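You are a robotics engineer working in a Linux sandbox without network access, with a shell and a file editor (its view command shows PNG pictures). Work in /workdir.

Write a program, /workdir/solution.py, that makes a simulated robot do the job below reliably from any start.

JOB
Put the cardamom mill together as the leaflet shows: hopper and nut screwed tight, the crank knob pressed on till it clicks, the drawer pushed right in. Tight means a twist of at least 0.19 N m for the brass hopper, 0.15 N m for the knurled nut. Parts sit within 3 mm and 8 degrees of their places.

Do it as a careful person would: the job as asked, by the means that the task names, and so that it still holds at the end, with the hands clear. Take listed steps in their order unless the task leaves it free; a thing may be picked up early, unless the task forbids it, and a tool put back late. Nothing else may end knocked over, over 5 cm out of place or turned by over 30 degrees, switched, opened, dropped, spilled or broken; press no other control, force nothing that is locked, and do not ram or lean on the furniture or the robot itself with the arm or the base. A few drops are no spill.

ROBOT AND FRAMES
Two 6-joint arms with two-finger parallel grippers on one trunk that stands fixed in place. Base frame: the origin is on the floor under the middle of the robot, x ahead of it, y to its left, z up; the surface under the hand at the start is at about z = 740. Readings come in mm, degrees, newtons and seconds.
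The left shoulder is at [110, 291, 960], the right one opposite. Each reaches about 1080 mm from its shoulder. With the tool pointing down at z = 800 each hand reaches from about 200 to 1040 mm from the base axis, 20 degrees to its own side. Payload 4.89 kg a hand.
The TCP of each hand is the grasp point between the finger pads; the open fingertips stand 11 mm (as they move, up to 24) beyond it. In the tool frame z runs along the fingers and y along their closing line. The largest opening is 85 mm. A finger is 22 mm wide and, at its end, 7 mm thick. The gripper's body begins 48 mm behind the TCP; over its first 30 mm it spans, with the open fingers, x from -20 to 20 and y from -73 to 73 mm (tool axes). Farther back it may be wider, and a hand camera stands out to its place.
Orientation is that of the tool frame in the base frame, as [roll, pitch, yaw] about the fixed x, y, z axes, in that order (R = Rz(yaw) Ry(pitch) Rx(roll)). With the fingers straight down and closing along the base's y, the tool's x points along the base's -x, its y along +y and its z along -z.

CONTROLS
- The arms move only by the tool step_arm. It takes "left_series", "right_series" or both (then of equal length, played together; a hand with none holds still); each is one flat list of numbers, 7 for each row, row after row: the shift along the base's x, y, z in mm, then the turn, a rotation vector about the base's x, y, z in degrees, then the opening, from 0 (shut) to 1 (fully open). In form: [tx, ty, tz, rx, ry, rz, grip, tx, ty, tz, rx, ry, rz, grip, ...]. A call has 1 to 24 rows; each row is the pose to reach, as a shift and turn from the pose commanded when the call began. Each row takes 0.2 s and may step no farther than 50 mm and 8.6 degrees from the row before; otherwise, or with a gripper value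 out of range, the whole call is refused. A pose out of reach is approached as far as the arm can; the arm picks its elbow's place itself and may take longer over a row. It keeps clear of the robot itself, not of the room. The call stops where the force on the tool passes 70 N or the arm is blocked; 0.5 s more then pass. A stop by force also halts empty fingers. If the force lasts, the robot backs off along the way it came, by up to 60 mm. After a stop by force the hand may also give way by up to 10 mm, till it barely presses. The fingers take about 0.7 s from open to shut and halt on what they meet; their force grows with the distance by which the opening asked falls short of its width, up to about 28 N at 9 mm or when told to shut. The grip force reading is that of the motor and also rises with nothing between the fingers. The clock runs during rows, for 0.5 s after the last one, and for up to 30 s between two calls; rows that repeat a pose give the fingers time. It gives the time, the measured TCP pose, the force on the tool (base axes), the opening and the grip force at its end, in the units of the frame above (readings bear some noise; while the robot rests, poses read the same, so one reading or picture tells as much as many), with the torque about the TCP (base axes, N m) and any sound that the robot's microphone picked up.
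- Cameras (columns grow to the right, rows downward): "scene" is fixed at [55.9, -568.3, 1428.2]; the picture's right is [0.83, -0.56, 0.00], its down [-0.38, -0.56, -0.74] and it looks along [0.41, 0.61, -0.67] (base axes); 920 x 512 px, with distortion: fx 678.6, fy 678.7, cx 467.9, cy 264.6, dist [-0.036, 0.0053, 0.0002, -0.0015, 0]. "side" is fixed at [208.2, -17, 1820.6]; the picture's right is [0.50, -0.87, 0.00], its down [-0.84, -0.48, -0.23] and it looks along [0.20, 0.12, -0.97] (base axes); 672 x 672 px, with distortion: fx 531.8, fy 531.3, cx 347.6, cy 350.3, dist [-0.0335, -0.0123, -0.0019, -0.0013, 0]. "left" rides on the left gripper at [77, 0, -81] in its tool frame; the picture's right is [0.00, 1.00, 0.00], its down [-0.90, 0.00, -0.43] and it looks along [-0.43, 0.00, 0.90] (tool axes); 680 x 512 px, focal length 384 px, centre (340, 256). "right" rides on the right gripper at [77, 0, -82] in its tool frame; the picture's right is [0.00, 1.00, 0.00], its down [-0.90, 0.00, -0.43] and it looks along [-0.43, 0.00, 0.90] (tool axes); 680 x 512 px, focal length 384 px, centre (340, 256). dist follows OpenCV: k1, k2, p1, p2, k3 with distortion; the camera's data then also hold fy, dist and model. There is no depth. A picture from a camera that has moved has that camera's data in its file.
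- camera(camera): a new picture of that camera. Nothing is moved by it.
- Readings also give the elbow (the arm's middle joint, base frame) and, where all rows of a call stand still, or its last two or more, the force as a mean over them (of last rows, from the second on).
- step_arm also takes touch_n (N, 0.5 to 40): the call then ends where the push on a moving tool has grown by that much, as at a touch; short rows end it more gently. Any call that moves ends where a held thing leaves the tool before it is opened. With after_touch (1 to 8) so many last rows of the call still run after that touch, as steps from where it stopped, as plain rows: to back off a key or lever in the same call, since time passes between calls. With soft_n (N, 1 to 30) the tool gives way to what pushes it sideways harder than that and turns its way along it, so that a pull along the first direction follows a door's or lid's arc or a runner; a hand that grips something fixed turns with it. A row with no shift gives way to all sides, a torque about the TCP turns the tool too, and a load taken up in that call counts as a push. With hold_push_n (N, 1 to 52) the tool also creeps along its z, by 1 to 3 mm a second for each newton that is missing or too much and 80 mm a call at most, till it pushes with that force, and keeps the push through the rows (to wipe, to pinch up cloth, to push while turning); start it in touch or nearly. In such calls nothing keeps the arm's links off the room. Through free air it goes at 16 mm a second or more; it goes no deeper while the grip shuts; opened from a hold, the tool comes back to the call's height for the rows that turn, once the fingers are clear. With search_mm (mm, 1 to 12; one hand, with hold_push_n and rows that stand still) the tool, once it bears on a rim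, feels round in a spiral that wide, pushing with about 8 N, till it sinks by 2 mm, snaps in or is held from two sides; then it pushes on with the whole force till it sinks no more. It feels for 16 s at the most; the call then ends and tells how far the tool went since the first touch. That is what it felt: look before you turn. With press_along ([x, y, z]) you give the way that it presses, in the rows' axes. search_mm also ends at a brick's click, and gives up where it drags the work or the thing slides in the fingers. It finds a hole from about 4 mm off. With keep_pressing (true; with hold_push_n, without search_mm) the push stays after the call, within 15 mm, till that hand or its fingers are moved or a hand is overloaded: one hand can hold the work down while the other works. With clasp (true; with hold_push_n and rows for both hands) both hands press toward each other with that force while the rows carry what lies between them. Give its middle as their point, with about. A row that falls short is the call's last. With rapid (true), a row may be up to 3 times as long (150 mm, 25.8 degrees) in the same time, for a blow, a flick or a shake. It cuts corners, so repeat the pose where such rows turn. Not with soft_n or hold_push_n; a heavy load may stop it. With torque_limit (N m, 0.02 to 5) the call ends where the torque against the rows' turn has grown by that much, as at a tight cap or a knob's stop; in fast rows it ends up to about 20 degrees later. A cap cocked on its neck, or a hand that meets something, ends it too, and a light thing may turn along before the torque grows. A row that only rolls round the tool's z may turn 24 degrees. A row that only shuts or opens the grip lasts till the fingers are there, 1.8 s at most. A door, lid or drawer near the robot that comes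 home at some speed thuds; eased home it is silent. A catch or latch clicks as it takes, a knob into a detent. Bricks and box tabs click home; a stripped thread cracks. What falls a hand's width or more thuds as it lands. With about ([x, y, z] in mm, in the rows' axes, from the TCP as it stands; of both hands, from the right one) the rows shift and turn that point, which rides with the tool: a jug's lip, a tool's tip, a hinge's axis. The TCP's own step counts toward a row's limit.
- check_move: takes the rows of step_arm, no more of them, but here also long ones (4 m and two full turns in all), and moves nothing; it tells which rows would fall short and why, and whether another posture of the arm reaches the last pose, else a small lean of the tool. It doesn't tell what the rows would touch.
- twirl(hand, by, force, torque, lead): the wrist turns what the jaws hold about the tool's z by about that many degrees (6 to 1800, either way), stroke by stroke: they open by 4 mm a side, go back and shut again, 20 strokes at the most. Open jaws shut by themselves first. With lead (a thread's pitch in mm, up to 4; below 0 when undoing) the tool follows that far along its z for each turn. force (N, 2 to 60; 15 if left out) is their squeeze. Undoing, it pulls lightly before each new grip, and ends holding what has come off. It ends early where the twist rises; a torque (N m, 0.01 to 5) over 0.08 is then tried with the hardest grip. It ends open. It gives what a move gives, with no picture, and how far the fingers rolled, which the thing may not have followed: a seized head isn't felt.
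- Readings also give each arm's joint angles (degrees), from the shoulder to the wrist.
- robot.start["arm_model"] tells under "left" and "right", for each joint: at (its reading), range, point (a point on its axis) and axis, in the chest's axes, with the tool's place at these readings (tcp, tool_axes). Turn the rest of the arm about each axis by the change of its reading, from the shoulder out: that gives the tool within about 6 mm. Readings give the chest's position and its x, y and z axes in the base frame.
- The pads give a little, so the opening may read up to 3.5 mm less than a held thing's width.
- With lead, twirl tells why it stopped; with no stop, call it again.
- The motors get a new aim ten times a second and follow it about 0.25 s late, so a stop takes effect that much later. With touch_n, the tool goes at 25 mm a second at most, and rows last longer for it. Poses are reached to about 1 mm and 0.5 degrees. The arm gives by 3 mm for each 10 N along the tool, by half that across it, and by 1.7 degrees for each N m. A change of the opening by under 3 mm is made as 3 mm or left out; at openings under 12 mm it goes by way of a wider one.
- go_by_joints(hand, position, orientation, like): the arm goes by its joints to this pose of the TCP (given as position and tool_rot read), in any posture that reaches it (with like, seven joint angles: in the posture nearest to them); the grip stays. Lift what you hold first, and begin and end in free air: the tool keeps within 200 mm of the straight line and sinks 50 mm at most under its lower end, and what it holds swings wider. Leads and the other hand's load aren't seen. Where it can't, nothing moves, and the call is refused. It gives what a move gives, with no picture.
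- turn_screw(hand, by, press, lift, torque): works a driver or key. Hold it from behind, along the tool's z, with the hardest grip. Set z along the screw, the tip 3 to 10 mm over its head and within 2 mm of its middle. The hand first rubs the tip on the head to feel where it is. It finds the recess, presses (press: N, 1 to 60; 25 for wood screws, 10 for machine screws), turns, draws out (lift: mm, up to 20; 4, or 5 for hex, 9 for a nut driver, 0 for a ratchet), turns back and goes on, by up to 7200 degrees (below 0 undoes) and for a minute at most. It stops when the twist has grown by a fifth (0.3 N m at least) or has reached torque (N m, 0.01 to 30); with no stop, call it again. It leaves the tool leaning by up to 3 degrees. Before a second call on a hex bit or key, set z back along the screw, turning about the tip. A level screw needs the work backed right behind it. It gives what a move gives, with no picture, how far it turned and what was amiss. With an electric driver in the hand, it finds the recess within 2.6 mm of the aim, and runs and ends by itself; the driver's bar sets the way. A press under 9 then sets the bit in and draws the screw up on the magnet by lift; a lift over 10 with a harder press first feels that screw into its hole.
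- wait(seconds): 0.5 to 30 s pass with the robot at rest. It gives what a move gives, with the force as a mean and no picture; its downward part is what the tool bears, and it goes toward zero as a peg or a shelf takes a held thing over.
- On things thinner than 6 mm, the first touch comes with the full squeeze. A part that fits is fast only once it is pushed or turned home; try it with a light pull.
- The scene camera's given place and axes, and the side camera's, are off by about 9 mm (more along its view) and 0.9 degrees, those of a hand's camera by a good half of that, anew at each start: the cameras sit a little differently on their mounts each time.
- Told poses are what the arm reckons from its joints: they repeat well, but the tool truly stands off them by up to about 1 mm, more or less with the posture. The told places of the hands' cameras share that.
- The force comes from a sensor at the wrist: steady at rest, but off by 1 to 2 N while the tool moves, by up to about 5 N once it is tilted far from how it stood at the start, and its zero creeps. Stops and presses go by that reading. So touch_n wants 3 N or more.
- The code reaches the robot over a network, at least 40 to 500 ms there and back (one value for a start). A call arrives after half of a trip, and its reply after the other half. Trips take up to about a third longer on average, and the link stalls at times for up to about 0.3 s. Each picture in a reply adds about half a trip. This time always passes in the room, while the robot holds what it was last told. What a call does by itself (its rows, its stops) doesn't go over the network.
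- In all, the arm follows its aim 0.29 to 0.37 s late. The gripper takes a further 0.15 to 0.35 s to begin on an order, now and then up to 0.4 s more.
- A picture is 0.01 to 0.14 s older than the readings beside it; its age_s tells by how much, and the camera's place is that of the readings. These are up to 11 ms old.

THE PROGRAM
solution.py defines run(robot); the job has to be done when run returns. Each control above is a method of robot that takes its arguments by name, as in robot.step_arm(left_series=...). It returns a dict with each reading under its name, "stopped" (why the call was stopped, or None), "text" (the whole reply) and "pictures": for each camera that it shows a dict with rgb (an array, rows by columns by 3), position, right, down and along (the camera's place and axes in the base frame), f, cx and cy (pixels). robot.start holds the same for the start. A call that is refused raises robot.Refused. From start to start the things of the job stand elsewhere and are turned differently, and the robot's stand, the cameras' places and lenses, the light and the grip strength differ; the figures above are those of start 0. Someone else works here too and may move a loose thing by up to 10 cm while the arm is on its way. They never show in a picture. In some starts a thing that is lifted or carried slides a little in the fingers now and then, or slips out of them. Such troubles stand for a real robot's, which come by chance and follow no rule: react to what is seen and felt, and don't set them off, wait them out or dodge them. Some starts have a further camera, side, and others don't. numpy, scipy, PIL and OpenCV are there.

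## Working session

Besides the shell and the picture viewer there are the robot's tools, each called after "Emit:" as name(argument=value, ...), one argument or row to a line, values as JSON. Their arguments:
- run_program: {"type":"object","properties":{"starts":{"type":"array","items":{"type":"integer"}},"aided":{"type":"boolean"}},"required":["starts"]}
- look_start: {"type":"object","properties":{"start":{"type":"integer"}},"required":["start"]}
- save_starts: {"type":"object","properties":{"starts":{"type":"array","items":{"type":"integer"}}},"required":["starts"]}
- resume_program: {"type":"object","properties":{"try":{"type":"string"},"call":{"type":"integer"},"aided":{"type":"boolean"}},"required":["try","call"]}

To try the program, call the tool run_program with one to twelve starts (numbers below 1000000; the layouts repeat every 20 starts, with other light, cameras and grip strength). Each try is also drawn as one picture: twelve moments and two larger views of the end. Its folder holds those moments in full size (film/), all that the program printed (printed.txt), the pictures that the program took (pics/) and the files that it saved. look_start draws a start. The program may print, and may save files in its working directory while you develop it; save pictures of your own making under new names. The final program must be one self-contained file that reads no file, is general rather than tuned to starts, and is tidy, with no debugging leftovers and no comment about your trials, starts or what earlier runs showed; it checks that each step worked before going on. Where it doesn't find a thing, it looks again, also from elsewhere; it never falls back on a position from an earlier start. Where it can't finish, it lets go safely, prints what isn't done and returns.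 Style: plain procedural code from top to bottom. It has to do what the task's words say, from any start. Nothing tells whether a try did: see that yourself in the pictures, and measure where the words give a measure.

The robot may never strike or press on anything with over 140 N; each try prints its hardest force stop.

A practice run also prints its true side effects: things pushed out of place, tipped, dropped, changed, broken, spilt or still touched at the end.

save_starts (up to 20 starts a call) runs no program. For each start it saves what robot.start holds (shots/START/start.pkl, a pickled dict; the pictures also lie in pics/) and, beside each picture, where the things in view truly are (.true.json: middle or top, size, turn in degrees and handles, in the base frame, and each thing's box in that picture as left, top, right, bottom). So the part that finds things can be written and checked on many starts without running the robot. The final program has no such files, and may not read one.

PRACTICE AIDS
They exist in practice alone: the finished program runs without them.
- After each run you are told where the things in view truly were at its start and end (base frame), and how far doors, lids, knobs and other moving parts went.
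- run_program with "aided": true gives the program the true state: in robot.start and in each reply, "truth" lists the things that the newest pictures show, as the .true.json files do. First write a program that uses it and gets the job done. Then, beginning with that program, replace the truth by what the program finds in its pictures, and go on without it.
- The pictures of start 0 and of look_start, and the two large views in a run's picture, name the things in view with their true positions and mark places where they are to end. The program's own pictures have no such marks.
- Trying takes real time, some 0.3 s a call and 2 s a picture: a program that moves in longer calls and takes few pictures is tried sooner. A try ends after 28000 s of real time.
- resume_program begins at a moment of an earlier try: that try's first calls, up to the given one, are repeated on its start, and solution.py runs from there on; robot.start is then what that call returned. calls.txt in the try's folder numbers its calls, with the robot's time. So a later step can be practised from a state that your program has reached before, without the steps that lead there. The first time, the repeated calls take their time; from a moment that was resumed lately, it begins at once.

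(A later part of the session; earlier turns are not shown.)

```bash
cd /workdir && wc -l src/*.py && cat src/g_find.py
```

```text
   61 src/a_geom.py
  126 src/b_shape.py
   37 src/c_models.py
  117 src/d_fit.py
  140 src/e_arm.py
   85 src/f_cal.py
  272 src/g_find.py
  219 src/h_plan.py
  840 src/i_job.py
 1897 total
# ---------------------------------------------------------------- finding things

TABLE = 740.0
CELL = 2.0
CORNER, SIZE = np.array([100.0, -750.0]), (750, 500)
FURNITURE = ("draining board", "bamboo board", "cabinet")
ROUND = ("cone burr", "ring burr", "hopper", "bearing ring", "lid", "washer", "nut", "knob")
DISCS = ("bearing ring", "lid", "washer")
ALIKE_OVER = ("bamboo board", "ring burr", "lid", "washer")
SPIN = {"shaft": 180, "cone burr": 60, "ring burr": 180, "bearing ring": 180}
# For each thing: its colour (see colour), and the angles about its y at which it can come to rest.
LOOKS = {
    "draining board": ((0.17, -0.28, 0.15), [0]),
    "bamboo board": ((0.16, -0.27, 0.06), [0]),
    "cabinet": ((0.35, -0.19, -0.54), [0]),
    "drawer": ((0.29, -0.35, -0.60), [0, 11, -11, 180]),
    "hopper": ((0.35, -1.05, -0.66), [0, 11, 21, 90, 180]),
    "bearing ring": ((0.00, 0.06, -0.80), [0, 11, 21, 164, 180]),
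    "lid": ((0.22, -0.27, -0.09), [0, 11, 21]),
    "ring burr": ((0.03, 0.01, 0.00), [0, 11, 21, 90]),
    "crank": ((0.87, 0.02, -0.78), [0, 10, -10, 170]),
    "knob": ((0.42, -0.29, -0.64), [0, 20, 68, 83, 100, 114, 180]),
    "nut": ((0.25, -0.99, -0.21), [0, 24, 90, 180]),
    "cone burr": ((0.04, -0.05, -0.85), [0, 26, 99, 180]),
    "washer": ((0.00, 0.06, 0.26), [0, 24]),
    "shaft": ((0.08, -0.08, -0.25), [90]),
}
# The turns about its x and y in which a thing may also lie after a fall.
TUMBLED = {"shaft": [(0, 0), (0, 81), (0, 86), (0, 94), (0, 99)], "crank": [(90, 0), (-90, 0), (0, 180)],
           "drawer": [(0, 90), (0, -90), (-90, 0), (8, 0), (-8, 0)], "bearing ring": [(0, 90)], "lid": [(0, 90)]}
# What tells a thing's front from its back, and the ways in which the rest of it looks the same.
MARKS = {
    "cabinet": (shape([], 2, [[(-25, 45, 12), (25, 45, 12)], *([(x, -45, 14), (x, -45, 46)] for x in (-29, 29)),
                              *([(x, -43, 12), (x, -25, 12)] for x in (-29, 29))]), [np.eye(4), turn(Z, 180)]),
    "drawer": (shape(SHAPES["drawer"]["solids"][2:], 1.2),
               [np.eye(4), turn(Z, 180), shift(0, 0, 35) @ turn(X, 180), shift(0, 0, 35) @ turn(Y, 180)]),
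}
SOCKET = shift(-42.5, 110, 10)


def cells(points):
    """Column and row of the points in a map of the table."""
    return np.clip(np.round((points[..., :2] - CORNER) / CELL), 0, np.array(SIZE[::-1]) - 1).astype(np.int32)


def all_but(*names):
    return {name: pose for name, pose in places.items() if name not in names}


def height_map(things):
    heights = np.full(SIZE, TABLE, np.float32)
    hulls = [apply(pose, hull) for name, pose in things.items() for hull in SHAPES[name]["hulls"]]
    for hull in sorted(hulls, key=lambda hull: hull[:, 2].max()):
        cv2.fillConvexPoly(heights, cv2.convexHull(cells(hull)), float(hull[:, 2].max()))
    return heights


def above(heights, points):
    """How far the points lie above the map."""
    index = cells(points)
    return points[..., 2] - heights[index[..., 1], index[..., 0]]


def edge_field(view, level):
    """The view's edges on a map at this level, as vectors at twice their angle, and how well each cell is seen."""
    eye, fine = view["camera"][:3, 3], (SIZE[1] * 2, SIZE[0] * 2)
    lens = np.array([[view["f"], 0, view["centre"][0]], [0, view["f"], view["centre"][1]], [0, 0, 1]])
    warp = lens @ view["camera"][:3, :3].T @ np.c_[X * CELL / 2, Y * CELL / 2, [*CORNER, level] - eye]
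    tensor = np.zeros((*SIZE, 3), np.float32)
    for channel in cv2.split(view["image"]):
        flat = np.sqrt(cv2.warpPerspective(channel, warp, fine, flags=cv2.INTER_LINEAR | cv2.WARP_INVERSE_MAP) + 6)
        gx, gy = cv2.Sobel(flat, -1, 1, 0, scale=1 / 8), cv2.Sobel(flat, -1, 0, 1, scale=1 / 8)
        for k, (a, b) in enumerate(((gx, gx), (gx, gy), (gy, gy))):
            tensor[..., k] += cv2.GaussianBlur(a * b, (0, 0), 0.9)[::2, ::2]
    xx, xy, yy = cv2.split(tensor)
    seen = cv2.erode(view["open"], np.ones((9, 9)), borderValue=0)
    seen = cv2.warpPerspective(seen, warp * [2, 2, 1], SIZE[::-1], flags=cv2.INTER_NEAREST | cv2.WARP_INVERSE_MAP)
    ys, xs = np.ogrid[:SIZE[0], :SIZE[1]]
    away = np.hypot(CORNER[0] + CELL * xs - eye[0], CORNER[1] + CELL * ys - eye[1]) / (eye[2] - level)
    seen = seen * np.clip(1.2 - away, 0, 0.6).astype(np.float32) * 1000
    return np.dstack([(xx - yy) / (xx + yy + 0.04) * seen, 2 * xy / (xx + yy + 0.04) * seen, seen]).astype(np.int16)


def edge_layers(views, before):
    """A function that gives, for a height, how clearly all views show an edge of each of 4 directions at each cell.
    An edge at right angles to one of these counts below 0. It can leave out the edges that were there before."""
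    level, angles = TABLE + 25, np.arange(4) * np.pi / 4
    now, then = ([(view["camera"][:3, 3], edge_field(view, level)) for view in group] for group in (views, before))

    def merged(fields, height):
        total = 0
        for eye, field in fields:
            scale = (eye[2] - height) / (eye[2] - level)
            warp = np.c_[np.eye(2) * scale, (eye[:2] - CORNER) / CELL * (1 - scale)]
            total = total + cv2.warpAffine(field, warp, SIZE[::-1])
        x, y, seen = cv2.split(total.astype(np.float32))
        edges = (x * float(np.cos(a)) + y * float(np.sin(a)) for a in angles)
        return np.array([(100 * edge / (seen + 300)).astype(np.int8) for edge in edges])

    @functools.lru_cache(32)
    def layer(height, only_new):
        edges = merged(now, height)
        return edges - np.clip(merged(then, height), np.minimum(edges, 0), np.maximum(edges, 0)) if only_new else edges
    return layer


def laid(name, R):
    """The pose of a thing that is turned so, with its middle over the origin and its lowest point at height 0."""
    pose = frame(R=R) @ frame(-SHAPES[name]["middle"])
    return shift(0, 0, -apply(pose, SHAPES[name]["corners"])[:, 2].min()) @ pose


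def candidates(name, rest, layer, feet, count):
    """The poses at which the edges of a thing, resting so and seen from above, match best."""
    model, R = SHAPES[name], rot([*rest, 0])
    base = laid(name, R)
    points, tangents = outline_points(model, apply(inv(base), Z * 5000))
    points, tangents = apply(base, points), tangents @ R.T
    top = ~hidden(model, base, points, Z * 5000) & (abs(tangents[:, 2]) < 0.8)
    chosen = np.random.default_rng(0).permutation(np.flatnonzero(top))[:70]
    points, normals = points[chosen], np.arctan2(tangents[chosen, 1], tangents[chosen, 0]) + np.pi / 2
    swept = min(model["reach"], 100) * (norm(R[:2, 2]) if name in (*ROUND, "shaft") else 1)
    rim = int(norm(points[:, :2]).max() / CELL) + 1 if name not in FURNITURE else 90
    rows, columns = SIZE[0] - 2 * rim, SIZE[1] - 2 * rim
    best, which, poses = np.full((rows, columns), -9999, np.int16), np.zeros((rows, columns), np.int16), []
    for foot, yaw in itertools.product(feet, np.linspace(0, 360, int(swept * 1.7) + 1, endpoint=False)):
        offsets = np.round(points @ rot(Z * yaw)[:2].T / CELL).astype(int) + rim
        directions = np.round((normals + np.radians(yaw)) * 8 / np.pi).astype(int) % 8
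        total = np.zeros((rows, columns), np.int16)
        for (i, j), direction, height in zip(offsets, directions, np.round((points[:, 2] + foot) / 3) * 3):
            count_in = np.add if direction < 4 else np.subtract
            count_in(total, layer(height)[direction % 4][j:j + rows, i:i + columns], out=total)
        which[total > best] = len(poses)
        np.maximum(best, total, out=best)
        poses.append(shift(0, 0, foot) @ turn(Z, yaw) @ base)
    found = []
    for _ in range(count):
        j, i = np.unravel_index(best.argmax(), best.shape)
        found.append(shift(*(CORNER + CELL * np.array([i + rim, j + rim]))) @ poses[which[j, i]])
        best[max(0, j - 4):j + 5, max(0, i - 4):i + 5] = -9999
    return found


def seeing(views, pose, model, most=6):
    """The views that show the thing best."""
    points = apply(pose, model["inside"][:20])
    worth = [in_sight(view, points).mean() / norm(view["camera"][:3, 3] - points[0]) for view in views]
    return [views[k] for k in np.argsort(worth)[::-1][:most] if worth[k] > 0]


def colour(name, pose, views):
    """The thing's redness, blueness and brightness, as logarithms of its ratio to the table's grey."""
    points, shades = apply(pose, SHAPES[name]["inside"]), []
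    for view in views:
        shown = points[in_sight(view, points)]
        if len(shown) > 20:
            pixels = np.maximum(sample(view["image"], project(view, shown)[None])[0], 0)
            r, g, b = np.log((pixels + 4) / (view["grey"] + 4)).T
            shades.append(np.median([r - g, b - g, g], axis=1))
    return np.median(shades, axis=0) if shades else np.full(3, 9.0)


def unlikeness(name, pose, views):
    return norm((colour(name, pose, views) - LOOKS[name][0]) / [0.12, 0.2, 0.35])


def neighbours(name, pose):
    """The other things, held ones too, that are near enough to hide some of this one."""
    things = {**places, **{part: tool(hand) @ held for hand, (part, held) in state["held"].items()}}
    if name == "cabinet":
        things.update({part: pose @ at for part, at in mounted.items()})
    return [(SHAPES[other], at) for other, at in things.items()
            if other not in (name, "leaflet", *FURNITURE[:2]) and norm((at - pose)[:2, 3]) < 100]


def scan(name, poses, views, **options):
    """Tries many poses briefly, then fits the likeliest ones well."""
    tries = [fit(SHAPES[name], pose, views[:3], spreads=(2.5, 1.5, 1), **options) for pose in poses]
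    tries.sort(key=lambda result: -result[1])
    return best_fit(SHAPES[name], [pose for pose, _ in tries[:3]], views, spreads=(2, 1.5, 1, 1, 0.8, 0.8), **options)


def marks_shown(name, pose, views):
    """The share of the thing's marks that the views confirm."""
    return fit(MARKS[name][0], pose, views, (0.4, 0.4, 0.4, 0.1, 0.1, 0.1), (1, 0.8), [(SHAPES[name], pose)])[1]


def fit_turns(name, pose, views, **options):
    """Fits a thing at all the turns at which it looks much the same, end for end too. In doubt it is upright."""
    model, heights, results = SHAPES[name], height_map(all_but(name)), []
    marks, flips = MARKS.get(name, (None, [np.eye(4), frame(model["middle"]) @ turn(X, 180) @ frame(-model["middle"])]))
    for flip in flips[:1] if name in ALIKE_OVER else flips:
        at, score = scan(name, [pose @ flip @ turn(Z, angle) for angle in range(0, SPIN.get(name, 1), 12)], views, **options)
        marked = marks_shown(name, at, views) if marks else 0
        gap = np.clip(abs(above(heights, apply(at, model["corners"])).min()), 2, 6)
        overturned = (tilt(at) > 135) * (0.2 if marks else 0.04)
        results.append((score + marked - overturned - 0.015 * gap * (name in ROUND), at, score))
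    log('flips', name, np.array([r[0] for r in results]))  # DEV
    return max(results, key=lambda result: result[0])[1:]


def search(name, views, layer, feet):
    """Looks for the thing all over the table; gives its pose, or None. One that has gone from its first place may lie
    any way up, and in two surveys out of three it is looked for only among what the first views didn't show."""
    model, heights, (first_views, first_places) = SHAPES[name], height_map(all_but(name)), state["first"]
    slack = (5, 5, 1, 0.1, 0.1, 5) if name in FURNITURE else (4, 4, 3, 10, 10, 10)
    only_new = name in first_places and state["surveys"] % 3 != 1

    def background(pose):
        if not only_new or norm((first_places[name] - pose)[:3, 3]) < 25:
            return 0.18
        return max(0.18, fit(model, pose, seeing(first_views, pose, model), (1, 1, 1, 1, 1, 1), (1, 0.8))[1])

    rests, count, poses, found = [(0, angle) for angle in LOOKS[name][1]], 6, [], []
    if name in first_places:
        rests, count, poses = rests + TUMBLED.get(name, []), 24 if name == "shaft" else 10, [first_places[name]]
    if name == "shaft" and "draining board" in places:
        poses += [places["draining board"] @ SOCKET @ turn(axis, angle) for axis in (X, Y) for angle in (-3, 0, 3)]
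    for rest in rests:
        poses += candidates(name, rest, functools.partial(layer, only_new=only_new), feet, count)
    for pose in poses:
        near = seeing(views, pose, model)
        unlike = unlikeness(name, pose, near)
        if unlike < 3.5 and np.mean(above(heights, apply(pose, model["inside"])) > -2) > 0.6:
            pose, score = fit(model, pose, near, slack)
            edges = np.mean([len(visible_edges(model, pose, view)[0]) for view in near]) / len(model["corners"])
            afloat = max(0, above(heights, apply(pose, model["corners"])).min() - 4)
            found.append(((score - background(pose)) * edges ** 0.35 * np.exp(-(unlike / 4) ** 2 - afloat / 10), pose))
    if not found:
        return None
    pose = max(found, key=lambda entry: entry[0])[1]
    near = seeing(views, pose, model, 12 if name in MARKS else 6)
    options = dict(slack=slack, others=neighbours(name, pose))
    pose, score = fit_turns(name, pose, near, **options)
    if score < 0.45 and name not in FURNITURE:
        # It may well be there, but lie in another way.
        spot = frame(apply(pose, model["middle"]))
        poses = [spot @ turn(Z, yaw) @ shift(aside) @ laid(name, rot([*rest, 0]))
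                 for rest in {*rests, (0, 90)} for yaw in range(0, 360, 20) for aside in (-5, 0, 5)]
        poses = [shift(0, 0, -above(heights, apply(at, model["corners"])).min()) @ at for at in poses]
        other, better = fit_turns(name, scan(name, poses, near, **options)[0], near, **options)
        log('other way', name, '%.2f %.2f' % (score, better), ps(other))  # DEV
        pose, score = (other, better) if better > score + 0.05 else (pose, score)
    log('search', name, ps(pose), '%.2f' % score, 'before %.2f' % background(pose), np.sort([f[0] for f in found])[::-1][:5], colour(name, pose, seeing(views, pose, model)))  # DEV
    if name in FURNITURE:
        pose = frame([*pose[:2, 3], TABLE], rot(Z * heading(pose[:3, 0])))
    return pose if score > background(pose) + 0.2 else None


def find_leaflet(points):
    """Takes the plane that slopes away from the robot and holds most of the high points for the leaflet,
    and notes the room it may fill."""
    points = points[above(height_map(places), points) > 25]
    if len(points) < 30:
        return
    a, b, c = points[np.random.default_rng(0).integers(len(points), size=(3, 2000))]
    normals = unit(np.cross(b - a, c - a))
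    sloping = (abs(abs(normals[:, 2:]) - 0.45) < 0.15) & (normals[:, :1] * np.sign(normals[:, 2:]) < -0.55)
    on = (abs(normals @ points.T - (normals * a).sum(1)[:, None]) < 4) & sloping
    points = points[on[on.sum(1).argmax()]]
    if len(points) < 30:
        return
    middle = points.mean(0)
    normal = np.linalg.svd(points - middle, full_matrices=False)[2][2]
    back = -unit(normal * [1, 1, 0]) * np.sign(normal[2])
    slope, along = abs(normal[2]) / norm(normal[:2]), np.cross(back, Z)
    left, right = np.sort((points - middle) @ along)[[1, -2]]
    places["leaflet"] = frame(middle - (back * slope + Z) * (middle[2] - TABLE), np.c_[along, back, Z])
    ends = min(left, right - 425), max(right, left + 425)
    steps = [np.array([(x, y, z + 10) for x in ends for y in (z * slope - 3, 200)]) for z in range(0, 270, 10)]
    SHAPES["leaflet"] = dict(hulls=steps)
    log('leaflet', len(points), ps(places["leaflet"]), slope, ends)  # DEV
```

```bash
cd /workdir && grep -n "drawer" runs/037_start219/log.txt | tail -70 | cut -c1-260
```

```text
11:[83 v15 c20] flips drawer [1.04 0.71 0.53 0.63]
12:[83 v15 c20] search drawer [670.56 191.97 750.17] yaw -106.6 tilt [-0.39  0.03] 0.61 before 0.18 [0.31 0.28 0.28 0.2  0.19] [ 0.24 -0.24 -0.45]
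220:[992 v83 c223] == drawer pick cpu 132
221:[1001 v85 c225] flips drawer [1.1  0.73 0.58 0.55]
222:[1001 v85 c225] close drawer [670.9  192.41 749.19] yaw -106.2 tilt [-0.25 -0.9 ] 0.59 unlike 1.1
223:[1001 v85 c225] route drawer right True pick [642.74 200.1  779.65  -1.91  -9.85 -55.82] place [ 757.17 -112.27  783.42   10.01   -0.21   77.98] 0.0
224:[1007 v86 c227] close drawer [670.9  192.35 749.32] yaw -106.3 tilt [-0.2  -0.55] 0.68 unlike 1.3
225:[1013 v86 c229] gripped drawer 56.1 off [-0.25 -0.72 -0.61] F [ 0.5 -0.1  3.6]
226:[1015 v86 c230] == drawer put cpu 134
228:[1018 v86 c231] TROUBLE drawer the drawer slipped out
233:[1079 v98 c248] flips drawer [0.6  0.46 0.47 0.66]
234:[1079 v98 c248] flips drawer [0.72 0.44 0.43 0.55]
235:[1079 v98 c248] other way drawer 0.34 0.33 [651.44 125.99 773.18] yaw 106.0 tilt [ 11.07 -56.15]
236:[1079 v98 c248] search drawer [658.9   85.44 765.78] yaw -64.6 tilt [-9.77 56.21] 0.34 before 0.18 [0.11 0.1  0.1  0.08 0.07] [-0.02 -0.18  0.2 ]
237:[1079 v98 c248] TROUBLE drawer the drawer isn't found
242:[1169 v110 c264] flips drawer [0.59 0.51 0.49 0.64]
243:[1169 v110 c264] flips drawer [0.64 0.49 0.51 0.59]
244:[1169 v110 c264] other way drawer 0.36 0.36 [659.71  86.9  764.88] yaw -83.3 tilt [-11.05  55.61]
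245:[1169 v110 c264] search drawer [659.72  86.89 764.87] yaw -83.3 tilt [-11.06  55.61] 0.36 before 0.18 [0.08 0.07 0.06 0.06 0.06] [ 0.02 -0.17  0.17]
246:[1169 v110 c264] TROUBLE drawer the drawer isn't found
251:[1258 v122 c280] flips drawer [0.57 0.45 0.49 0.64]
252:[1258 v122 c280] flips drawer [0.7  0.48 0.5  0.56]
253:[1258 v122 c280] other way drawer 0.34 0.34 [659.02  85.66 768.25] yaw -70.0 tilt [-10.41  56.15]
254:[1258 v122 c280] search drawer [658.71  85.24 765.59] yaw -61.8 tilt [-9.17 56.33] 0.34 before 0.18 [0.1  0.09 0.08 0.08 0.07] [ 0.06 -0.17  0.13]
255:[1258 v122 c280] TROUBLE drawer the drawer isn't found
260:[1348 v134 c296] flips drawer [0.57 0.44 0.45 0.48]
261:[1348 v134 c296] flips drawer [0.45 0.27 0.41 0.69]
262:[1348 v134 c296] other way drawer 0.32 0.30 [656.78 106.91 754.77] yaw -77.8 tilt [-3.52  5.73]
263:[1348 v134 c296] search drawer [650.46 131.01 771.41] yaw 66.0 tilt [ 12.39 -55.93] 0.32 before 0.18 [0.1  0.08 0.08 0.06 0.05] [ 0.22 -0.2  -0.28]
264:[1348 v134 c296] TROUBLE drawer the drawer isn't found
269:[1437 v146 c312] flips drawer [0.49 0.58 0.54 0.46]
270:[1437 v146 c312] flips drawer [0.59 0.51 0.46 0.55]
271:[1437 v146 c312] other way drawer 0.34 0.34 [650.38 132.75 773.3 ] yaw 109.3 tilt [ 11.69 -55.92]
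272:[1437 v146 c312] search drawer [650.28 132.62 773.14] yaw 106.4 tilt [ 11.9 -55.9] 0.34 before 0.18 [0.08 0.07 0.07 0.07 0.05] [ 0.19 -0.17 -0.21]
273:[1437 v146 c312] TROUBLE drawer the drawer isn't found
278:[1527 v158 c328] flips drawer [0.57 0.47 0.47 0.67]
279:[1527 v158 c328] flips drawer [0.75 0.48 0.48 0.58]
280:[1527 v158 c328] other way drawer 0.35 0.34 [650.91 127.48 775.06] yaw 92.3 tilt [ 12.69 -55.7 ]
281:[1527 v158 c328] search drawer [659.22  85.87 765.88] yaw -67.9 tilt [-10.76  56.02] 0.35 before 0.18 [0.11 0.1  0.09 0.08 0.08] [ 0.08 -0.19  0.09]
282:[1527 v158 c328] TROUBLE drawer the drawer isn't found
287:[1616 v170 c344] flips drawer [0.57 0.53 0.5  0.64]
288:[1616 v170 c344] flips drawer [0.6  0.48 0.5  0.56]
289:[1616 v170 c344] other way drawer 0.37 0.36 [660.18  86.33 764.75] yaw -81.6 tilt [-11.66  55.72]
290:[1616 v170 c344] search drawer [660.06  86.56 764.64] yaw -82.7 tilt [-11.33  55.73] 0.37 before 0.18 [0.1  0.09 0.07 0.07 0.06] [ 0.02 -0.17  0.18]
291:[1616 v170 c344] TROUBLE drawer the drawer isn't found
296:[1705 v182 c360] flips drawer [0.56 0.48 0.46 0.7 ]
297:[1705 v182 c360] flips drawer [0.73 0.46 0.47 0.57]
298:[1705 v182 c360] other way drawer 0.35 0.33 [651.82 125.33 772.13] yaw 100.6 tilt [ 10.85 -56.22]
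299:[1705 v182 c360] search drawer [659.19  86.19 765.91] yaw -67.4 tilt [-10.72  55.91] 0.35 before 0.18 [0.1  0.1  0.08 0.08 0.07] [ 0.02 -0.18  0.15]
300:[1705 v182 c360] TROUBLE drawer the drawer isn't found
305:[1794 v194 c376] flips drawer [0.56 0.49 0.5  0.69]
306:[1794 v194 c376] flips drawer [0.73 0.43 0.44 0.53]
307:[1794 v194 c376] other way drawer 0.34 0.33 [659.69  86.52 771.74] yaw -118.0 tilt [-11.16  56.19]
308:[1794 v194 c376] search drawer [658.9   86.27 767.05] yaw -65.4 tilt [-11.02  55.91] 0.34 before 0.18 [0.1  0.09 0.08 0.07 0.06] [ 0.03 -0.18  0.17]
309:[1794 v194 c376] TROUBLE drawer the drawer isn't found
314:[1884 v206 c392] flips drawer [0.56 0.49 0.48 0.62]
315:[1884 v206 c392] flips drawer [0.49 0.25 0.43 0.71]
316:[1884 v206 c392] other way drawer 0.36 0.29 [656.9  107.63 755.67] yaw -76.9 tilt [-4.4   4.41]
317:[1884 v206 c392] search drawer [660.05  86.72 764.71] yaw -81.3 tilt [-11.08  55.75] 0.36 before 0.18 [0.07 0.07 0.06 0.06 0.05] [-0.03 -0.16  0.23]
318:[1884 v206 c392] TROUBLE drawer the drawer isn't found
323:[1972 v218 c408] flips drawer [0.57 0.48 0.5  0.58]
324:[1972 v218 c408] flips drawer [0.78 0.47 0.48 0.57]
325:[1972 v218 c408] other way drawer 0.35 0.36 [651.63 125.69 772.1 ] yaw 106.7 tilt [ 11.02 -56.22]
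326:[1972 v218 c408] search drawer [659.78  84.95 765.49] yaw -68.7 tilt [-11.33  56.07] 0.35 before 0.18 [0.12 0.1  0.1  0.09 0.08] [ 0.04 -0.18  0.14]
327:[1972 v218 c408] TROUBLE drawer the drawer isn't found
```

```bash
cd /workdir && cat src/i_job.py
```

```text
# ---------------------------------------------------------------- looking round

SURVEY = ((450, 240, 0, 25), (680, 240, 0, 25), (750, 130, 0, 0), (500, 40, -20, 0), (520, 140, 90, 0), (560, 380, -90, 0))


def note(name, pose):
    """Notes a thing's pose. What is mounted goes with the cabinet."""
    places[name] = pose
    if name in mounted:
        mounted[name] = inv(places["cabinet"]) @ pose
    if name == "cabinet":
        state["facing"] = pose[:3, 1]
        places.update({part: pose @ at for part, at in mounted.items()})


def views_ahead():
    """Views of the back of the table."""
    views = []
    for y in (160, 70, -20):
        move("left", pointing([740, y, 1070], 0, -15))
        views.append(look("left"))
    return views


def survey():
    """Looks over the whole table, from a little elsewhere each time, and finds what is not where it was."""
    stage('survey')  # DEV
    views, aside = [], np.sin(2.4 * state["surveys"])
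    state["surveys"] += 1
    for hand in HANDS:
        use(hand)
        park(hand)
        set_grip(hand, 85)
        for x, y, yaw, lean in SURVEY:
            move(hand, pointing([x, (y + 30 * aside) * SIDE[hand], 1045], (yaw + 12 * aside) * SIDE[hand], lean))
            views.append(look(hand))
        if hand not in state["grey"]:
            calibrate(hand, views[-len(SURVEY):])
    for name in [name for name in places if name in LOOKS and name not in mounted]:
        near = seeing(views, places[name], SHAPES[name])
        pose, score = fit(SHAPES[name], places[name], near, (1, 1, 1, 2, 2, 2), others=neighbours(name, places[name]))
        log('still', name, '%.2f' % score, '%.1f' % unlikeness(name, pose, near))  # DEV
        if score < 0.38 or norm((pose - places[name])[:2, 3]) > 3 or name in HOLDS and unlikeness(name, pose, near) > 3.5:
            for gone in [name, *mounted] if name == "cabinet" else [name]:
                del places[gone]
    layer = edge_layers(views, state["first"][0])
    for name in LOOKS:
        if name not in places and name not in mounted:
            feet = [0] if name in FURNITURE else [0, 10, 18] + [76, 152] * (state["surveys"] > 2)
            pose = search(name, views, layer, np.add(feet, TABLE))
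            if pose is not None:
                # From afar the cabinet looks much the same both ways round, and a shove doesn't turn it that far.
                reverse = name == "cabinet" and pose[:3, 1] @ state["facing"] < 0
                note(name, pose @ turn(Z, 180 * reverse))
        if name == FURNITURE[-1] and "leaflet" not in places:
            find_leaflet(room_points(views + views_ahead()))
    breadth = max([600] + [abs(places[name][1, 3]) + 390 for name in FURNITURE if name in places])
    if state["surveys"] == 1:
        state["first"] = views, dict(places)
    state.update(views=views, doubt="cabinet" not in places, breadth=breadth)


def need(name):
    """Makes sure that it is known where the cabinet and this thing are."""
    if state["doubt"] or name not in places:
        survey()
    if state["doubt"] or name not in places:
        raise Trouble(f"the {'cabinet' if state['doubt'] else name} isn't found")


def study(hand, anchor):
    """Two views, from left and right, of what the hand would hold at the anchor."""
    set_grip(hand, 85)
    views = []
    for side in (1, -1):
        options = [[shift(0, 0, up - spare) @ anchor @ shift(x, side * y, -70) for spare in (0, 5)]
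                   for up in (0, 20, 45, 90) for y in (45, 20) for x in (-40, -10, 20)]
        _, poses = easiest(options, range(0, 86, 17), places, [hand])  # the fingers may go on to any opening there
        if poses:
            travel(hand, poses[0])
            views.append(look(hand))
    if not views:
        state["barred"].append((hand, anchor))
        raise Trouble("there is no room to look from")
    return views


def refit_cabinet(views):
    """Follows the cabinet, which may have slid or turned a little, if the views show it."""
    pose = places["cabinet"]
    options = dict(slack=(1.5, 1.5, 0.15, 0.02, 0.02, 1), others=neighbours("cabinet", pose))
    if sum(len(visible_edges(SHAPES["cabinet"], pose, view, options["others"])[0]) for view in views) < 120:
        log('cabinet out of sight')  # DEV
        return
    best = fit(SHAPES["cabinet"], pose, views, **options)
    if best[1] < 0.55:
        poses = [pose @ shift(4 * x, 4 * y) @ turn(Z, angle) for angle in range(-28, 12, 4) for x, y, _ in SIDEWAYS[:5]]
        best = max(best, scan("cabinet", poses, views, **options), key=lambda result: result[1])
    log('cabinet', ps(best[0]), '%.2f' % best[1], 'moved', (inv(pose) @ best[0])[:3, 3])  # DEV
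    if best[1] < 0.38:
        state["doubt"] = True
        raise Trouble("the cabinet isn't where it was")
    note("cabinet", best[0])


def refit_held(hand, view):
    """Finds how the part lies in the fingers, where it may have slid down."""
    name, held = state["held"][hand]
    own, pads = [dict(view, camera=state["mount"][hand])], apply(inv(held), Z * 15)
    pose, score = fit(SHAPES[name], held, own, (1.5, 0.7, 0.4, 1, 2, 3), pivot=pads)
    drops = range(0, 32 if score < 0.48 or name == "shaft" else 8, 4)
    rolls = {"shaft": (0, 30, -30), "cone burr": (0, 18, -18)}.get(name, (0,))
    down = unit(view["tool"][2, :3] * [-1, 0, -1])
    slides = [frame(Z * 15 + down * drop + np.cross(Y, down) * aside) @ turn(Y, angle) @ frame(Z * -15) @ held @ turn(Z, roll)
              for drop, aside, angle, roll in itertools.product(drops, (-4, 0, 4), range(-12, 13, 6), rolls)]
    slid, better = scan(name, slides, own, slack=(2, 0.5, 2, 2, 5, 5), pivot=pads)
    log('held', name, *(f"| {(p - held)[:3, 3]} {rotvec(p[:3, :3] @ held[:3, :3].T)} {s:.2f}" for p, s in ((pose, score), (slid, better))))  # DEV
    pose, score = (slid, better) if better > score + 0.08 else (pose, score)
    if max(score, better) < 0.38:
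        raise Trouble(f"the {name} lies amiss in the fingers")
    state["held"][hand] = name, pose


def find_shaft(views):
    """The shaft as it leans in its play. Its turn is noted."""
    upright = places["shaft"]
    options = dict(slack=(0.2, 0.2, 0.3, 2, 2, 3), pivot=Z * 10, others=neighbours("shaft", upright))
    leans = np.linspace(-1.6, 1.6, 5)
    poses = [upright @ frame(Z * 10, rot([a, b, 0])) @ shift(0, 0, -10) for a in leans for b in leans]
    pose, score = scan("shaft", poses, views, **options)
    if "crank" not in mounted:
        spun, better = scan("shaft", [pose @ turn(Z, angle) for angle in range(-90, 90, 10)], views, **options)
        log('spin', ps(pose), '%.2f' % score, ps(spun), '%.2f' % better)  # DEV
        pose, score = (spun, better) if better > score + 0.04 else (pose, score)
        note("shaft", frame(upright[:3, 3], rot(Z * heading(pose[:3, 0]))))
    log('shaft tip', apply(inv(places["cabinet"]) @ pose, Z * 129.5), '%.1f %.2f' % (heading(pose[:3, 0]), score))  # DEV
    return pose if score > 0.25 else upright


def find_crank(views, sweep=12):
    """Notes how the crank points: drooping on the shaft, or, once the nut is on, leaning with it."""
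    level = frame(apply(places["cabinet"], Z * (SEATS["crank"] + 0.3)), rot(Z * heading(places["crank"][:3, 0])))
    if "nut" in state["fast"]:
        droops, options = [np.eye(4), shift(2.5) @ turn(Y, 1.5)], dict(slack=(0.2, 0.2, 0.2, 0.5, 0.5, 4), pivot=Z * -94)
    else:
        droops = [np.eye(4), shift(2.5) @ turn(Y, 4), shift(2.5) @ turn(Y, 8), shift(0, 2.5), shift(0, -2.5)]
        options = dict(slack=(2, 2, 0.7, 2, 3, 4), pivot=Z * 6)
    poses = [level @ turn(Z, angle) @ droop for angle in range(-sweep, sweep + 1, 3) for droop in droops]
    others = neighbours("crank", level)
    kept = scan("crank", [places["crank"]], views, slack=(0.7, 0.7, 0.5, 0.4, 0.4, 1), others=others)
    swept = scan("crank", poses, views, others=others, **options)
    pose, score = swept if swept[1] > kept[1] + 0.04 else kept
    log('kept/swept', *(f"| {apply(inv(places['cabinet']) @ p, [70, 0, 23.5])} {s:.2f}" for p, s in (kept, swept)))  # DEV
    log('crank', ps(inv(places["cabinet"]) @ pose), 'heading %.1f %.2f' % (heading(pose[:3, 0]), score))  # DEV
    if score < 0.4 and sweep < 180:
        find_crank(views, 180)
    elif score > 0.3:
        note("crank", pose)
        if "knob" in mounted:
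            note("knob", pose @ KNOB)


# ---------------------------------------------------------------- taking parts up and setting them down

# Heights over the cabinet's foot: where each part's underside ends up, and where its key (hexagon or square) first meets.
SEATS = {"shaft": 56, "cone burr": 76, "ring burr": 76, "hopper": 76, "bearing ring": 127.8, "lid": 141.8,
         "crank": 159.6, "washer": 171.4, "nut": 175.5, "knob": 165.3, "drawer": 12}
KEYS = {"cone burr": 160, "crank": 171}
# How far above its seat a part stops until it is screwed or pressed home.
SHORT = {"hopper": 10, "nut": 6.3, "knob": 4}
THREADED = ("hopper", "nut")
# How much higher it may seem to stop and yet be past all that could catch it.
LEEWAY = {"shaft": 9, "lid": 8, "crank": 6, "washer": 5, "nut": 1.7, "knob": 7}
# While the nut is screwed on, the crank points to the left hand, which steadies it.
CRANK_HEADING = 90
KNOB = shift(70, 0, 5.7)
# The drawer in front of its opening, started in it, and right in.
LANE, SHUT = (shift(0, -94, 14), shift(0, -52, 14)), shift(0, -5.7, 12)


def seats(name):
    """The poses in which the part may go onto the mill."""
    cabinet = places["cabinet"]
    if name == "drawer":
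        return [cabinet @ LANE[1]]
    point = (places["crank"] @ KNOB)[:3, 3] if name == "knob" else apply(cabinet, Z * SEATS[name])
    shaft = heading(places["shaft"][:3, 0]) if "shaft" in mounted else CRANK_HEADING
    slots = heading(cabinet[:3, 0]) + np.array([0, 180])
    yaws = {"shaft": CRANK_HEADING + np.arange(0, 360, 90), "cone burr": shaft + np.arange(0, 360, 60),
            "ring burr": slots, "bearing ring": slots, "crank": [CRANK_HEADING + wrap(shaft - CRANK_HEADING, 90)]}
    return [frame(point, rot(Z * yaw)) for yaw in yaws.get(name, range(0, 360, 30))]


def entry(name, seat):
    """The height at which the part first meets the mill on its way down."""
    return seat[2, 3] + {"shaft": 20, "knob": 18}.get(name, 185.7 - SEATS[name])


def hover(name, seat, grip):
    """A tool pose short of the seat, from which the camera sees both the part and where it goes."""
    if name == "drawer":
        return seat @ inv(LANE[1]) @ LANE[0] @ shift(0, -4, 25) @ grip
    pose = shift(0, 0, entry(name, seat) + (32 if name == "shaft" else 14) - seat[2, 3]) @ seat @ grip
    aside = HOLDS[name][0][0] / 2 + 8 + 20 * norm(pose[:2, 2])
    return frame((16 * pose[:3, 1] - aside * unit(pose[:3, 0] * [1, 1, 0])) * [1, 1, 0]) @ pose


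def fall(name, pose, width, maps):
    """How far above its seat the part has to be let go for the hand, which would end at this pose, to stay clear."""
    return max(0.0, 0.5 - clearance(shift(0, 0, SHORT.get(name, 0) / 2) @ pose, width, maps))


def routes_to_mill(name, pose):
    options = seats(name)

    def goals(hand, grip, maps):
        for seat in options:
            drop = fall(name, seat @ grip["pose"], grip["width"], maps)
            if drop <= MOST_FALL.get(name, 0):
                poses = [shift(0, 0, drop + SHORT.get(name, 0) / 2) @ seat @ grip["pose"], hover(name, seat, grip["pose"])]
                roll = to_numbers(hand, poses[0])[5] if name in THREADED else 80
                cost = strain(hand, poses, [grip["width"]], maps)
                yield cost + 4 * drop / MOST_FALL.get(name, 1) + ((roll - 80) / 60) ** 2, seat
    return routes(name, pose, grips(name, pose, MOST_LEAN.get(name, 20), 2), goals, ["right"] if name == "nut" else HANDS)


def detours(name, pose, rest, most_lean, onward):
    """Routes that set the part down at this tilt so that there is a route onward, the easiest in all first."""
    tried, found = [], []
    for cost, hand, grip, goal in routes(name, pose, grips(name, pose, most_lean), resting(name, rest, pose[:3, 3])):
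        mark = np.r_[goal[:3, 3] / 60, goal[:3, 2 if name in ROUND else 0] / 0.6]
        if all(norm(mark - other) > 1 for other in tried):
            tried.append(mark)
            found += [(cost + route[0], hand, grip, goal) for route in onward(goal)[:1]]
            if len(tried) == 12 or found and found[-1][0] < cost + 4:
                break
    return sorted(found, key=lambda route: route[0])


def choose_route(name):
    """Hand, grip and goal for the part, and whether that goal is on the mill or only a better place to take it from.
    None if there is no way."""
    def stand_up(pose):
        return detours(name, pose, 0, 70, lambda goal: routes_to_mill(name, goal))

    pose = places[name]
    if name not in LYING and 45 < tilt(pose) < 135:
        return None
    direct = routes_to_mill(name, pose)
    found = direct or stand_up(pose)
    if not found and name in LYING and tilt(pose) > 45:
        found = detours(name, pose, LYING[name], 180, lambda goal: routes_to_mill(name, goal) or stand_up(goal))
    return (*found[0][1:], bool(direct)) if found else None


def levelled(name, pose):
    middle = SHAPES[name]["middle"]
    return frame(apply(pose, middle), rot(Z * heading(pose[:3, 0]))) @ frame(-middle)


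def confirm(name, views, first):
    """Refits a loose part to close views, or gives it up as not being there."""
    model, pose = SHAPES[name], places.pop(name)
    options = dict(slack=(4, 4, 3, 10, 10, 10), others=neighbours(name, pose))
    if first:
        starts = [pose, levelled(name, pose)] if tilt(pose) < 30 else [pose]
        gap = above(height_map(places), apply(starts[-1], model["corners"])).min()
        if 2 < abs(gap) < 9:
            starts.append(shift(0, 0, -gap) @ starts[-1])
        pose = scan(name, [shift(4 * x, 4 * y) @ start for start in starts for x, y, _ in SIDEWAYS], views, **options)[0]
        pose, score = fit_turns(name, pose, views, **options)
    else:
        pose = fit(model, pose, views, spreads=(1.5, 1, 0.8, 0.8), **options)[0]
        score = fit(model, pose, views[-1:], (0.5, 0.5, 0.5, 1, 1, 1), (1, 0.8), options["others"])[1]
    log('close', name, ps(pose), '%.2f' % score, 'unlike %.1f' % unlikeness(name, pose, views))  # DEV
    if score < 0.36:
        raise Trouble(f"the {name} isn't where it was")
    places[name] = levelled(name, pose) if name in ROUND and tilt(pose) < 6 else pose


def take(hand, name, grip, views):
    width = grip["width"]
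    set_grip(hand, grip["wide"])
    travel(hand, places[name] @ grip["pose"] @ BACK)
    confirm(name, views + [look(hand)], False)
    pose = places.pop(name)
    goal = pose @ grip["pose"]
    if feel(hand, goal, step=5, touch=6):
        log('touched', (inv(goal) @ tool(hand))[:3, 3])  # DEV
        move(hand, state["aim"][hand] @ shift(0, 0, -2))
    arrived = norm((tool(hand) - goal)[:3, 3]) < 4.5
    if arrived:
        set_grip(hand, 0)
    log('gripped', name, opening(hand), 'off', (inv(goal) @ tool(hand))[:3, 3], 'F', force(hand))  # DEV
< truncated lines 295-519 >
...ack = [seat], 64, (2, 2, 0.5, 1, 1, 2)
    elif name == "shaft":
        starts = [find_shaft(views)]
    elif name in ("washer", "nut"):
        starts = [shift(2 * x, 2 * y) @ seat for x, y, _ in SIDEWAYS[:5]]
    poses = [frame(way * far) @ start for start in starts for far in np.arange(0, most, 3.5)]
    pose, score = scan(name, poses, views, slack=slack, others=neighbours(name, pose))
    far = (pose - seat)[:3, 3] @ way
    log('inspect', name, ps(inv(cabinet) @ pose), 'far %.1f score %.2f' % (far, score))  # DEV
    seated = far < {"crank": 4.5, "washer": 4.5, "drawer": 2.2}.get(name, 3)
    seen = score > 0.38 and (name not in MARKS or marks_shown(name, pose, views) > 0.25)
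    if not seen or not (seated or name in (*SHORT, "drawer")):
        del mounted[name], places[name]
        if seen:
            note(name, pose)
        raise Trouble(f"the {name} isn't on its seat")
    if name != "shaft":
        note(name, pose)
    return seated


def steady_crank():
    """Sets the left hand's fingers loosely on both sides of the crank, so that the shaft can't turn along."""
    def fork():
        crank = places["crank"]
        for lean in (60, 52, 45):
            pose = pointing(apply(crank, [62, 0, 4]), heading(crank[:3, 0]), lean) @ shift(0, 0, -23)
            if easiest([[pose, pose @ BACK]], [45], all_but("crank"), ["left"])[0]:
                return pose
        raise Trouble("the left hand can't get to the crank")

    set_grip("left", 45)
    travel("left", fork() @ BACK)
    find_crank([look("left")])
    feel("left", fork(), step=5, touch=6)
    set_grip("left", 18)


def upright_grips(point, turns=(0,)):
    """Options (see easiest) for a hand to stand straight over the point and to turn there."""
    return [[pointing(point, yaw + angle) for angle in turns] for yaw in range(0, 360, 20)]


def grip_on_mill(options, width, things, hands=HANDS):
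    """Takes hold at the first pose of the easiest option. Gives the hand and that option."""
    hand, poses = easiest(options, [width, width + SPARE], things, hands)
    use(hand)
    set_grip(hand, width + SPARE)
    travel(hand, shift(0, 0, 40) @ poses[0])
    before = places["cabinet"]
    refit_cabinet([look(hand)])
    poses = [places["cabinet"] @ inv(before) @ pose for pose in poses]
    if not feel(hand, poses[0], step=5, touch=7) or norm((tool(hand) - poses[0])[:3, 3]) < 3:
        set_grip(hand, 0)
    log('grip on mill', hand, opening(hand), (inv(poses[0]) @ tool(hand))[:3, 3], force(hand))  # DEV
    if abs(opening(hand) - width) > 5:
        set_grip(hand, width + SPARE)
        state["doubt"] = True
        raise Trouble("the grip on the mill failed")
    return hand, poses


def tighten(name):
    """Screws the hopper or the nut down. If no hand holds it, one takes it."""
    stage(name + ' tighten')  # DEV
    hand, (width, _, heights, _) = state["hand"], HOLDS[name][0]
    if hand in state["held"]:
        axis = frame((tool(hand) @ state["held"].pop(hand)[1])[:3, 3])
    else:
        options = upright_grips(apply(places[name], Z * (heights[0] + finger_reach(width))), (0, -80, -160))
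        hand = grip_on_mill(options, width, all_but(name), HANDS if name == "hopper" else ["right"])[0]
        axis = frame(tool(hand)[:3, 3])
    if name == "nut":
        steady_crank()
    start = state["aim"][hand]
    angles = np.arange(7.5, np.clip(to_numbers(hand, start)[5] + 100, 16, 181), 7.5)
    play(hand, [axis @ turn(Z, -angle) @ inv(axis) @ start for angle in angles], hold_push_n=5, torque_limit=0.12)
    squeeze, torque, lead = (30, 0.27, 4) if name == "hopper" else (20, 0.22, 1)
    for _ in range(2 if name == "hopper" else 6):
        upright = pointing([*axis[:2, 3], tool(hand)[2, 3]], heading(-tool(hand)[:3, 0]))
        if norm((upright - tool(hand))[:3, 3]) > 1.2 or tilt(tool(hand)) < 178.5:
            set_grip(hand, width + 8)
            move(hand, upright)
        stopped = call("twirl", hand=hand, by=720, force=squeeze, torque=torque, lead=lead)["stopped"]
        state["aim"][hand], state["grip"][hand] = tool(hand), opening(hand)
        log('twirl', (inv(places["cabinet"]) @ tool(hand))[:3, 3], to_numbers(hand, tool(hand))[3:], stopped, state["now"]["text"].splitlines()[-3:-1])  # DEV
        if stopped:
            break
    slipped = re.search(r"at about ([\d.]+) N m", stopped or "")
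    if "torque" in (stopped or "") or slipped and float(slipped[1]) > torque - 0.04:
        state["fast"].add(name)
    set_grip(hand, width + SPARE)
    if name == "nut":
        set_grip("left", 45)
        move("left", state["aim"]["left"] @ BACK)
        park("left")


def press_knob():
    """Presses the knob down with the shut fingertips until it clicks."""
    stage('knob press')  # DEV
    hand, poses = easiest(upright_grips(apply(places["knob"], Z * (48 + finger_reach(0)))), [0], places)
    use(hand)
    if opening(hand) > 3:
        travel(hand, shift(0, 0, 30) @ poses[0])
    set_grip(hand, 0)
    travel(hand, poses[0])
    rest = force(hand)[2]
    feel(hand, shift(0, 0, -22) @ poses[0], touch=4)
    for _ in range(16):
        if "knob" in state["fast"] or force(hand)[2] - rest > 52:
            break
        play(hand, [shift(0, 0, -2.5) @ state["aim"][hand]] * 3)
    log('pressed', force(hand))  # DEV
    move(hand, poses[0], step=20)


def pushes(cabinet, out):
    """Options (see easiest) for the shut fingers to push the drawer home from this far out."""
    options = []
    for lean in (10, 20, 0, 30):
        for sign in (-1, 1):
            yaw = heading(-sign * cabinet[:3, 1])
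            options.append([pointing(apply(cabinet, [0, y, 25]), yaw, sign * lean) @ shift(0, 0, -finger_reach(0))
                            for y in (-out - 76, -72)])
    return options


def push_drawer():
    """Pushes the drawer in by its knob until it stops."""
    stage('drawer push')  # DEV
    cabinet = places["cabinet"]
    hand, poses = easiest(pushes(cabinet, -(inv(cabinet) @ places["drawer"])[1, 3]), [0], all_but("drawer"))
    use(hand)
    travel(hand, shift(0, 0, 60) @ poses[0])
    set_grip(hand, 0)
    if not feel(hand, poses[0], step=5, touch=5):
        feel(hand, poses[1], touch=7)
    log('pushed', apply(inv(cabinet) @ tool(hand), Z * 24), force(hand))  # DEV
    move(hand, frame(cabinet[:3, 1] * -15) @ state["aim"][hand], step=10)
    move(hand, shift(0, 0, 50) @ state["aim"][hand])
    note("drawer", cabinet @ SHUT)


def fit_part(name):
    """Puts the part on, makes it fast, and checks that it sits where it belongs."""
    need("cabinet")
    if name not in mounted:
        put_on(name)
    if name not in THREADED and state["held"]:
        release(state["hand"])
    for _ in range(3):
        if name in THREADED and name not in state["fast"]:
            tighten(name)
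        elif name == "knob" and name not in state["fast"]:
            press_knob()
        elif name == "drawer":
            push_drawer()
        seated = inspect(name)
        if seated and (name in state["fast"] or name not in SHORT):
            return
        if name != "knob":
            state["fast"].discard(name)
    if not seated:
        if name in SHORT and name not in state["fast"] and mounted[name][2, 3] > SEATS[name] + SHORT[name] - 1.5:
            del mounted[name]  # it never took, so it is put on anew
        raise Trouble(f"the {name} won't go home")


def guide(options, width, things):
    """Takes hold at the first pose of the easiest option, goes through its other poses and lets go."""
    hand, poses = grip_on_mill(options, width, things)
    if len(poses) > 1:
        move(hand, *poses[1:], step=8, degrees=5)
    set_grip(hand, width + SPARE)


def view_crank():
    """Looks from above at the cabinet, the crank and its knob."""
    hand, poses = easiest(upright_grips(apply(places["cabinet"] @ mounted["crank"], [30, 0, 55])), [0], {})
    use(hand)
    views = study(hand, poses[0])
    refit_cabinet(views)
    find_crank(views)
    note("knob", scan("knob", [places["knob"]], views, slack=(1, 1, 1, 1, 1, 5))[0])


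def point_crank():
    """Turns the crank by its nut to point as the leaflet shows, and trues it up by its knob."""
    stage('crank turn')  # DEV
    need("cabinet")
    level = shift(0, 0, SEATS["crank"])
    for allowed in (1.3, 1.3, 1.4, 1.7, 2.2, 3.5):
        view_crank()
        cabinet = places["cabinet"]
        angle, miss = -heading(mounted["knob"][:3, 3]), (mounted["knob"] - KNOB)[:2, 3]
        log('crank off by %.1f' % angle, miss)  # DEV
        if norm(miss * [0.6, 1]) < allowed:
            return
        # The crank's weight leans the shaft in its play, so the hand sets it a little the other way.
        point = apply(cabinet @ level @ KNOB, [-1.5, 0, 20 + finger_reach(28)])
        by_knob = [[pointing(point, heading(cabinet[:2, :2] @ miss) + side)] for side in (90, -90)]
        if norm(miss) < 7 and easiest(by_knob, [28, 28 + SPARE], all_but("knob"))[0]:
            guide(by_knob, 28, all_but("knob"))
        else:
            point = apply(cabinet, [-1, 0, SEATS["nut"] + 5 + finger_reach(25.6)])
            guide(upright_grips(point, (0, angle / 2, angle)), 25.6, all_but("nut"))
        note("crank", places["cabinet"] @ level)
        note("knob", places["crank"] @ KNOB)
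    raise Trouble("the crank won't stay as it should")


def lane_is_free(cabinet):
    """Whether, with the cabinet standing so and the mill on it, a hand can slide the drawer in and push it home."""
    things, start = {**all_but(*HOLDS), "cabinet": cabinet, "hopper": cabinet @ shift(0, 0, 94)}, cabinet @ LANE[0]
    slides = [[start @ grip["pose"], cabinet @ LANE[1] @ grip["pose"]] for grip in grips("drawer", start, 40, 1)]
    return (above(room(all_but(*HOLDS, "cabinet"))[2], apply(start, SHAPES["drawer"]["corners"])).min() > 1
            and easiest(slides, [56], things)[0] and easiest(pushes(cabinet, 52), [0], things)[0])


def place_for_cabinet():
    """The least change of the cabinet's pose that leaves the drawer a way in; None if it needs none, or none helps."""
    cabinet, heights = places["cabinet"], room(all_but("cabinet"))[8]
    if lane_is_free(cabinet):
        return None
    changes = sorted(itertools.product((0, 20, 40), range(-96, 97, 12)), key=lambda change: change[0] + change[1] ** 2 / 12)
    for back, angle in changes[1:]:
        steps = [cabinet @ shift(0, back * part) @ turn(Z, angle * part) for part in (0.3, 0.65, 1)]
        if min(above(heights, apply(step, SHAPES["cabinet"]["corners"])).min() for step in steps) > -3:
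            if lane_is_free(steps[-1]) and lane_is_free(steps[-1] @ shift(0, -4)):
                return steps[-1]
    return None


def ready_cabinet():
    """Finds the cabinet and its front, and shifts it a little if the drawer would have no way in."""
    for _ in range(3):
        need("cabinet")
        stage('cabinet')  # DEV
        views = []
        for front in (places["cabinet"], places["cabinet"] @ turn(Z, 180)):
            options = [[pointing(apply(front, [0, -out, up]), heading(front[:3, 1]) + angle)]
                       for out, up in ((110, 150), (60, 170), (0, 200)) for angle in (0, -25, 25)]
            hand, poses = easiest(options, [85], places)
            if hand:
                use(hand)
                set_grip(hand, 85)
                travel(hand, poses[0])
                views.append(look(hand))
        refit_cabinet(views)
        cabinet = fit_turns("cabinet", places["cabinet"], views + state["views"], slack=(1, 1, 1, 0.02, 0.02, 1))[0]
        cabinet = fit(SHAPES["cabinet"], cabinet, views, (1, 1, 1, 0.02, 0.02, 1))[0]
        log('cabinet', ps(cabinet))  # DEV
        note("cabinet", cabinet)
        goal = place_for_cabinet()
        if goal is None:
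            return
        log('shift cabinet by', ps(inv(cabinet) @ goal))  # DEV
        collar = [pointing(Z * (78 + finger_reach(48.6)), yaw) for yaw in (0, 180, 30, 210, -30, 150)]
        way = cabinet, shift(0, 0, 4) @ cabinet, shift(0, 0, 4) @ goal, goal
        guide([[pose @ grip for pose in way] for grip in collar], 48.6, all_but("cabinet"))
        note("cabinet", goal)
        state["views"] = []


# ---------------------------------------------------------------- the job

def start_afresh(robot):
    """Sets up the record of the robot, with nothing known of the table yet."""
    places.clear()
    mounted.clear()
    state.update(
        robot=robot,
        now=dict(robot.start),                       # the newest readings
        hand="right",                                # the hand at work
        grip=dict.fromkeys(HANDS, 85.0),             # the opening asked of each hand
        held={},                                     # what a hand holds, and its pose in the tool's frame
        mount=dict.fromkeys(HANDS, NOMINAL_MOUNT),   # each camera's pose in the tool's frame
        grey={},                                     # the table's colour in each camera
        surveys=0,                                   # how often the table has been looked over
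        first=([], {}),                              # the views and places from the first time
        facing=np.zeros(3),                          # the cabinet's y, as it was last seen
        doubt=True,                                  # whether it has to be looked over now
        barred=[],                                   # poses that a hand couldn't get to
        stuck=set(),                                 # parts for which no grip was found
        fast=set(),                                  # parts that were felt to be tight or heard to click
    )
    state["aim"] = {hand: tool(hand) for hand in HANDS}


def run(robot):
    start_afresh(robot)
    steps = ["cabinet", *list(SEATS)[:-1], "crank's direction", "drawer", "last check of the crank"]
    steps = dev_steps(steps)  # DEV
    failures = 0
    while steps and failures < 12:
        try:
            if failures:
                let_go()
            if steps[0] == "cabinet":
                ready_cabinet()
            elif steps[0] in SEATS:
                fit_part(steps[0])
            else:
                point_crank()
            steps, failures = steps[1:], 0
            dev_done(steps)  # DEV
        except Exception as trouble:
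            print(f"{steps[0]}: {trouble}")
            state["doubt"] |= not isinstance(trouble, Trouble)
            dev_trace(trouble)  # DEV
            log('TROUBLE', steps[0], trouble)  # DEV
            failures += 0.2 if isinstance(trouble, OutOfReach) else 1
            failures += dev_fail()  # DEV
    for _ in range(3):
        try:
            let_go()
            break
        except Exception as trouble:
            print(f"letting go: {trouble}")
    steps += [f"{name} made fast" for name in SHORT if name not in state["fast"] and name not in steps]
    print("Not done: " + ", ".join(steps) if steps else "The mill is put together.")
```

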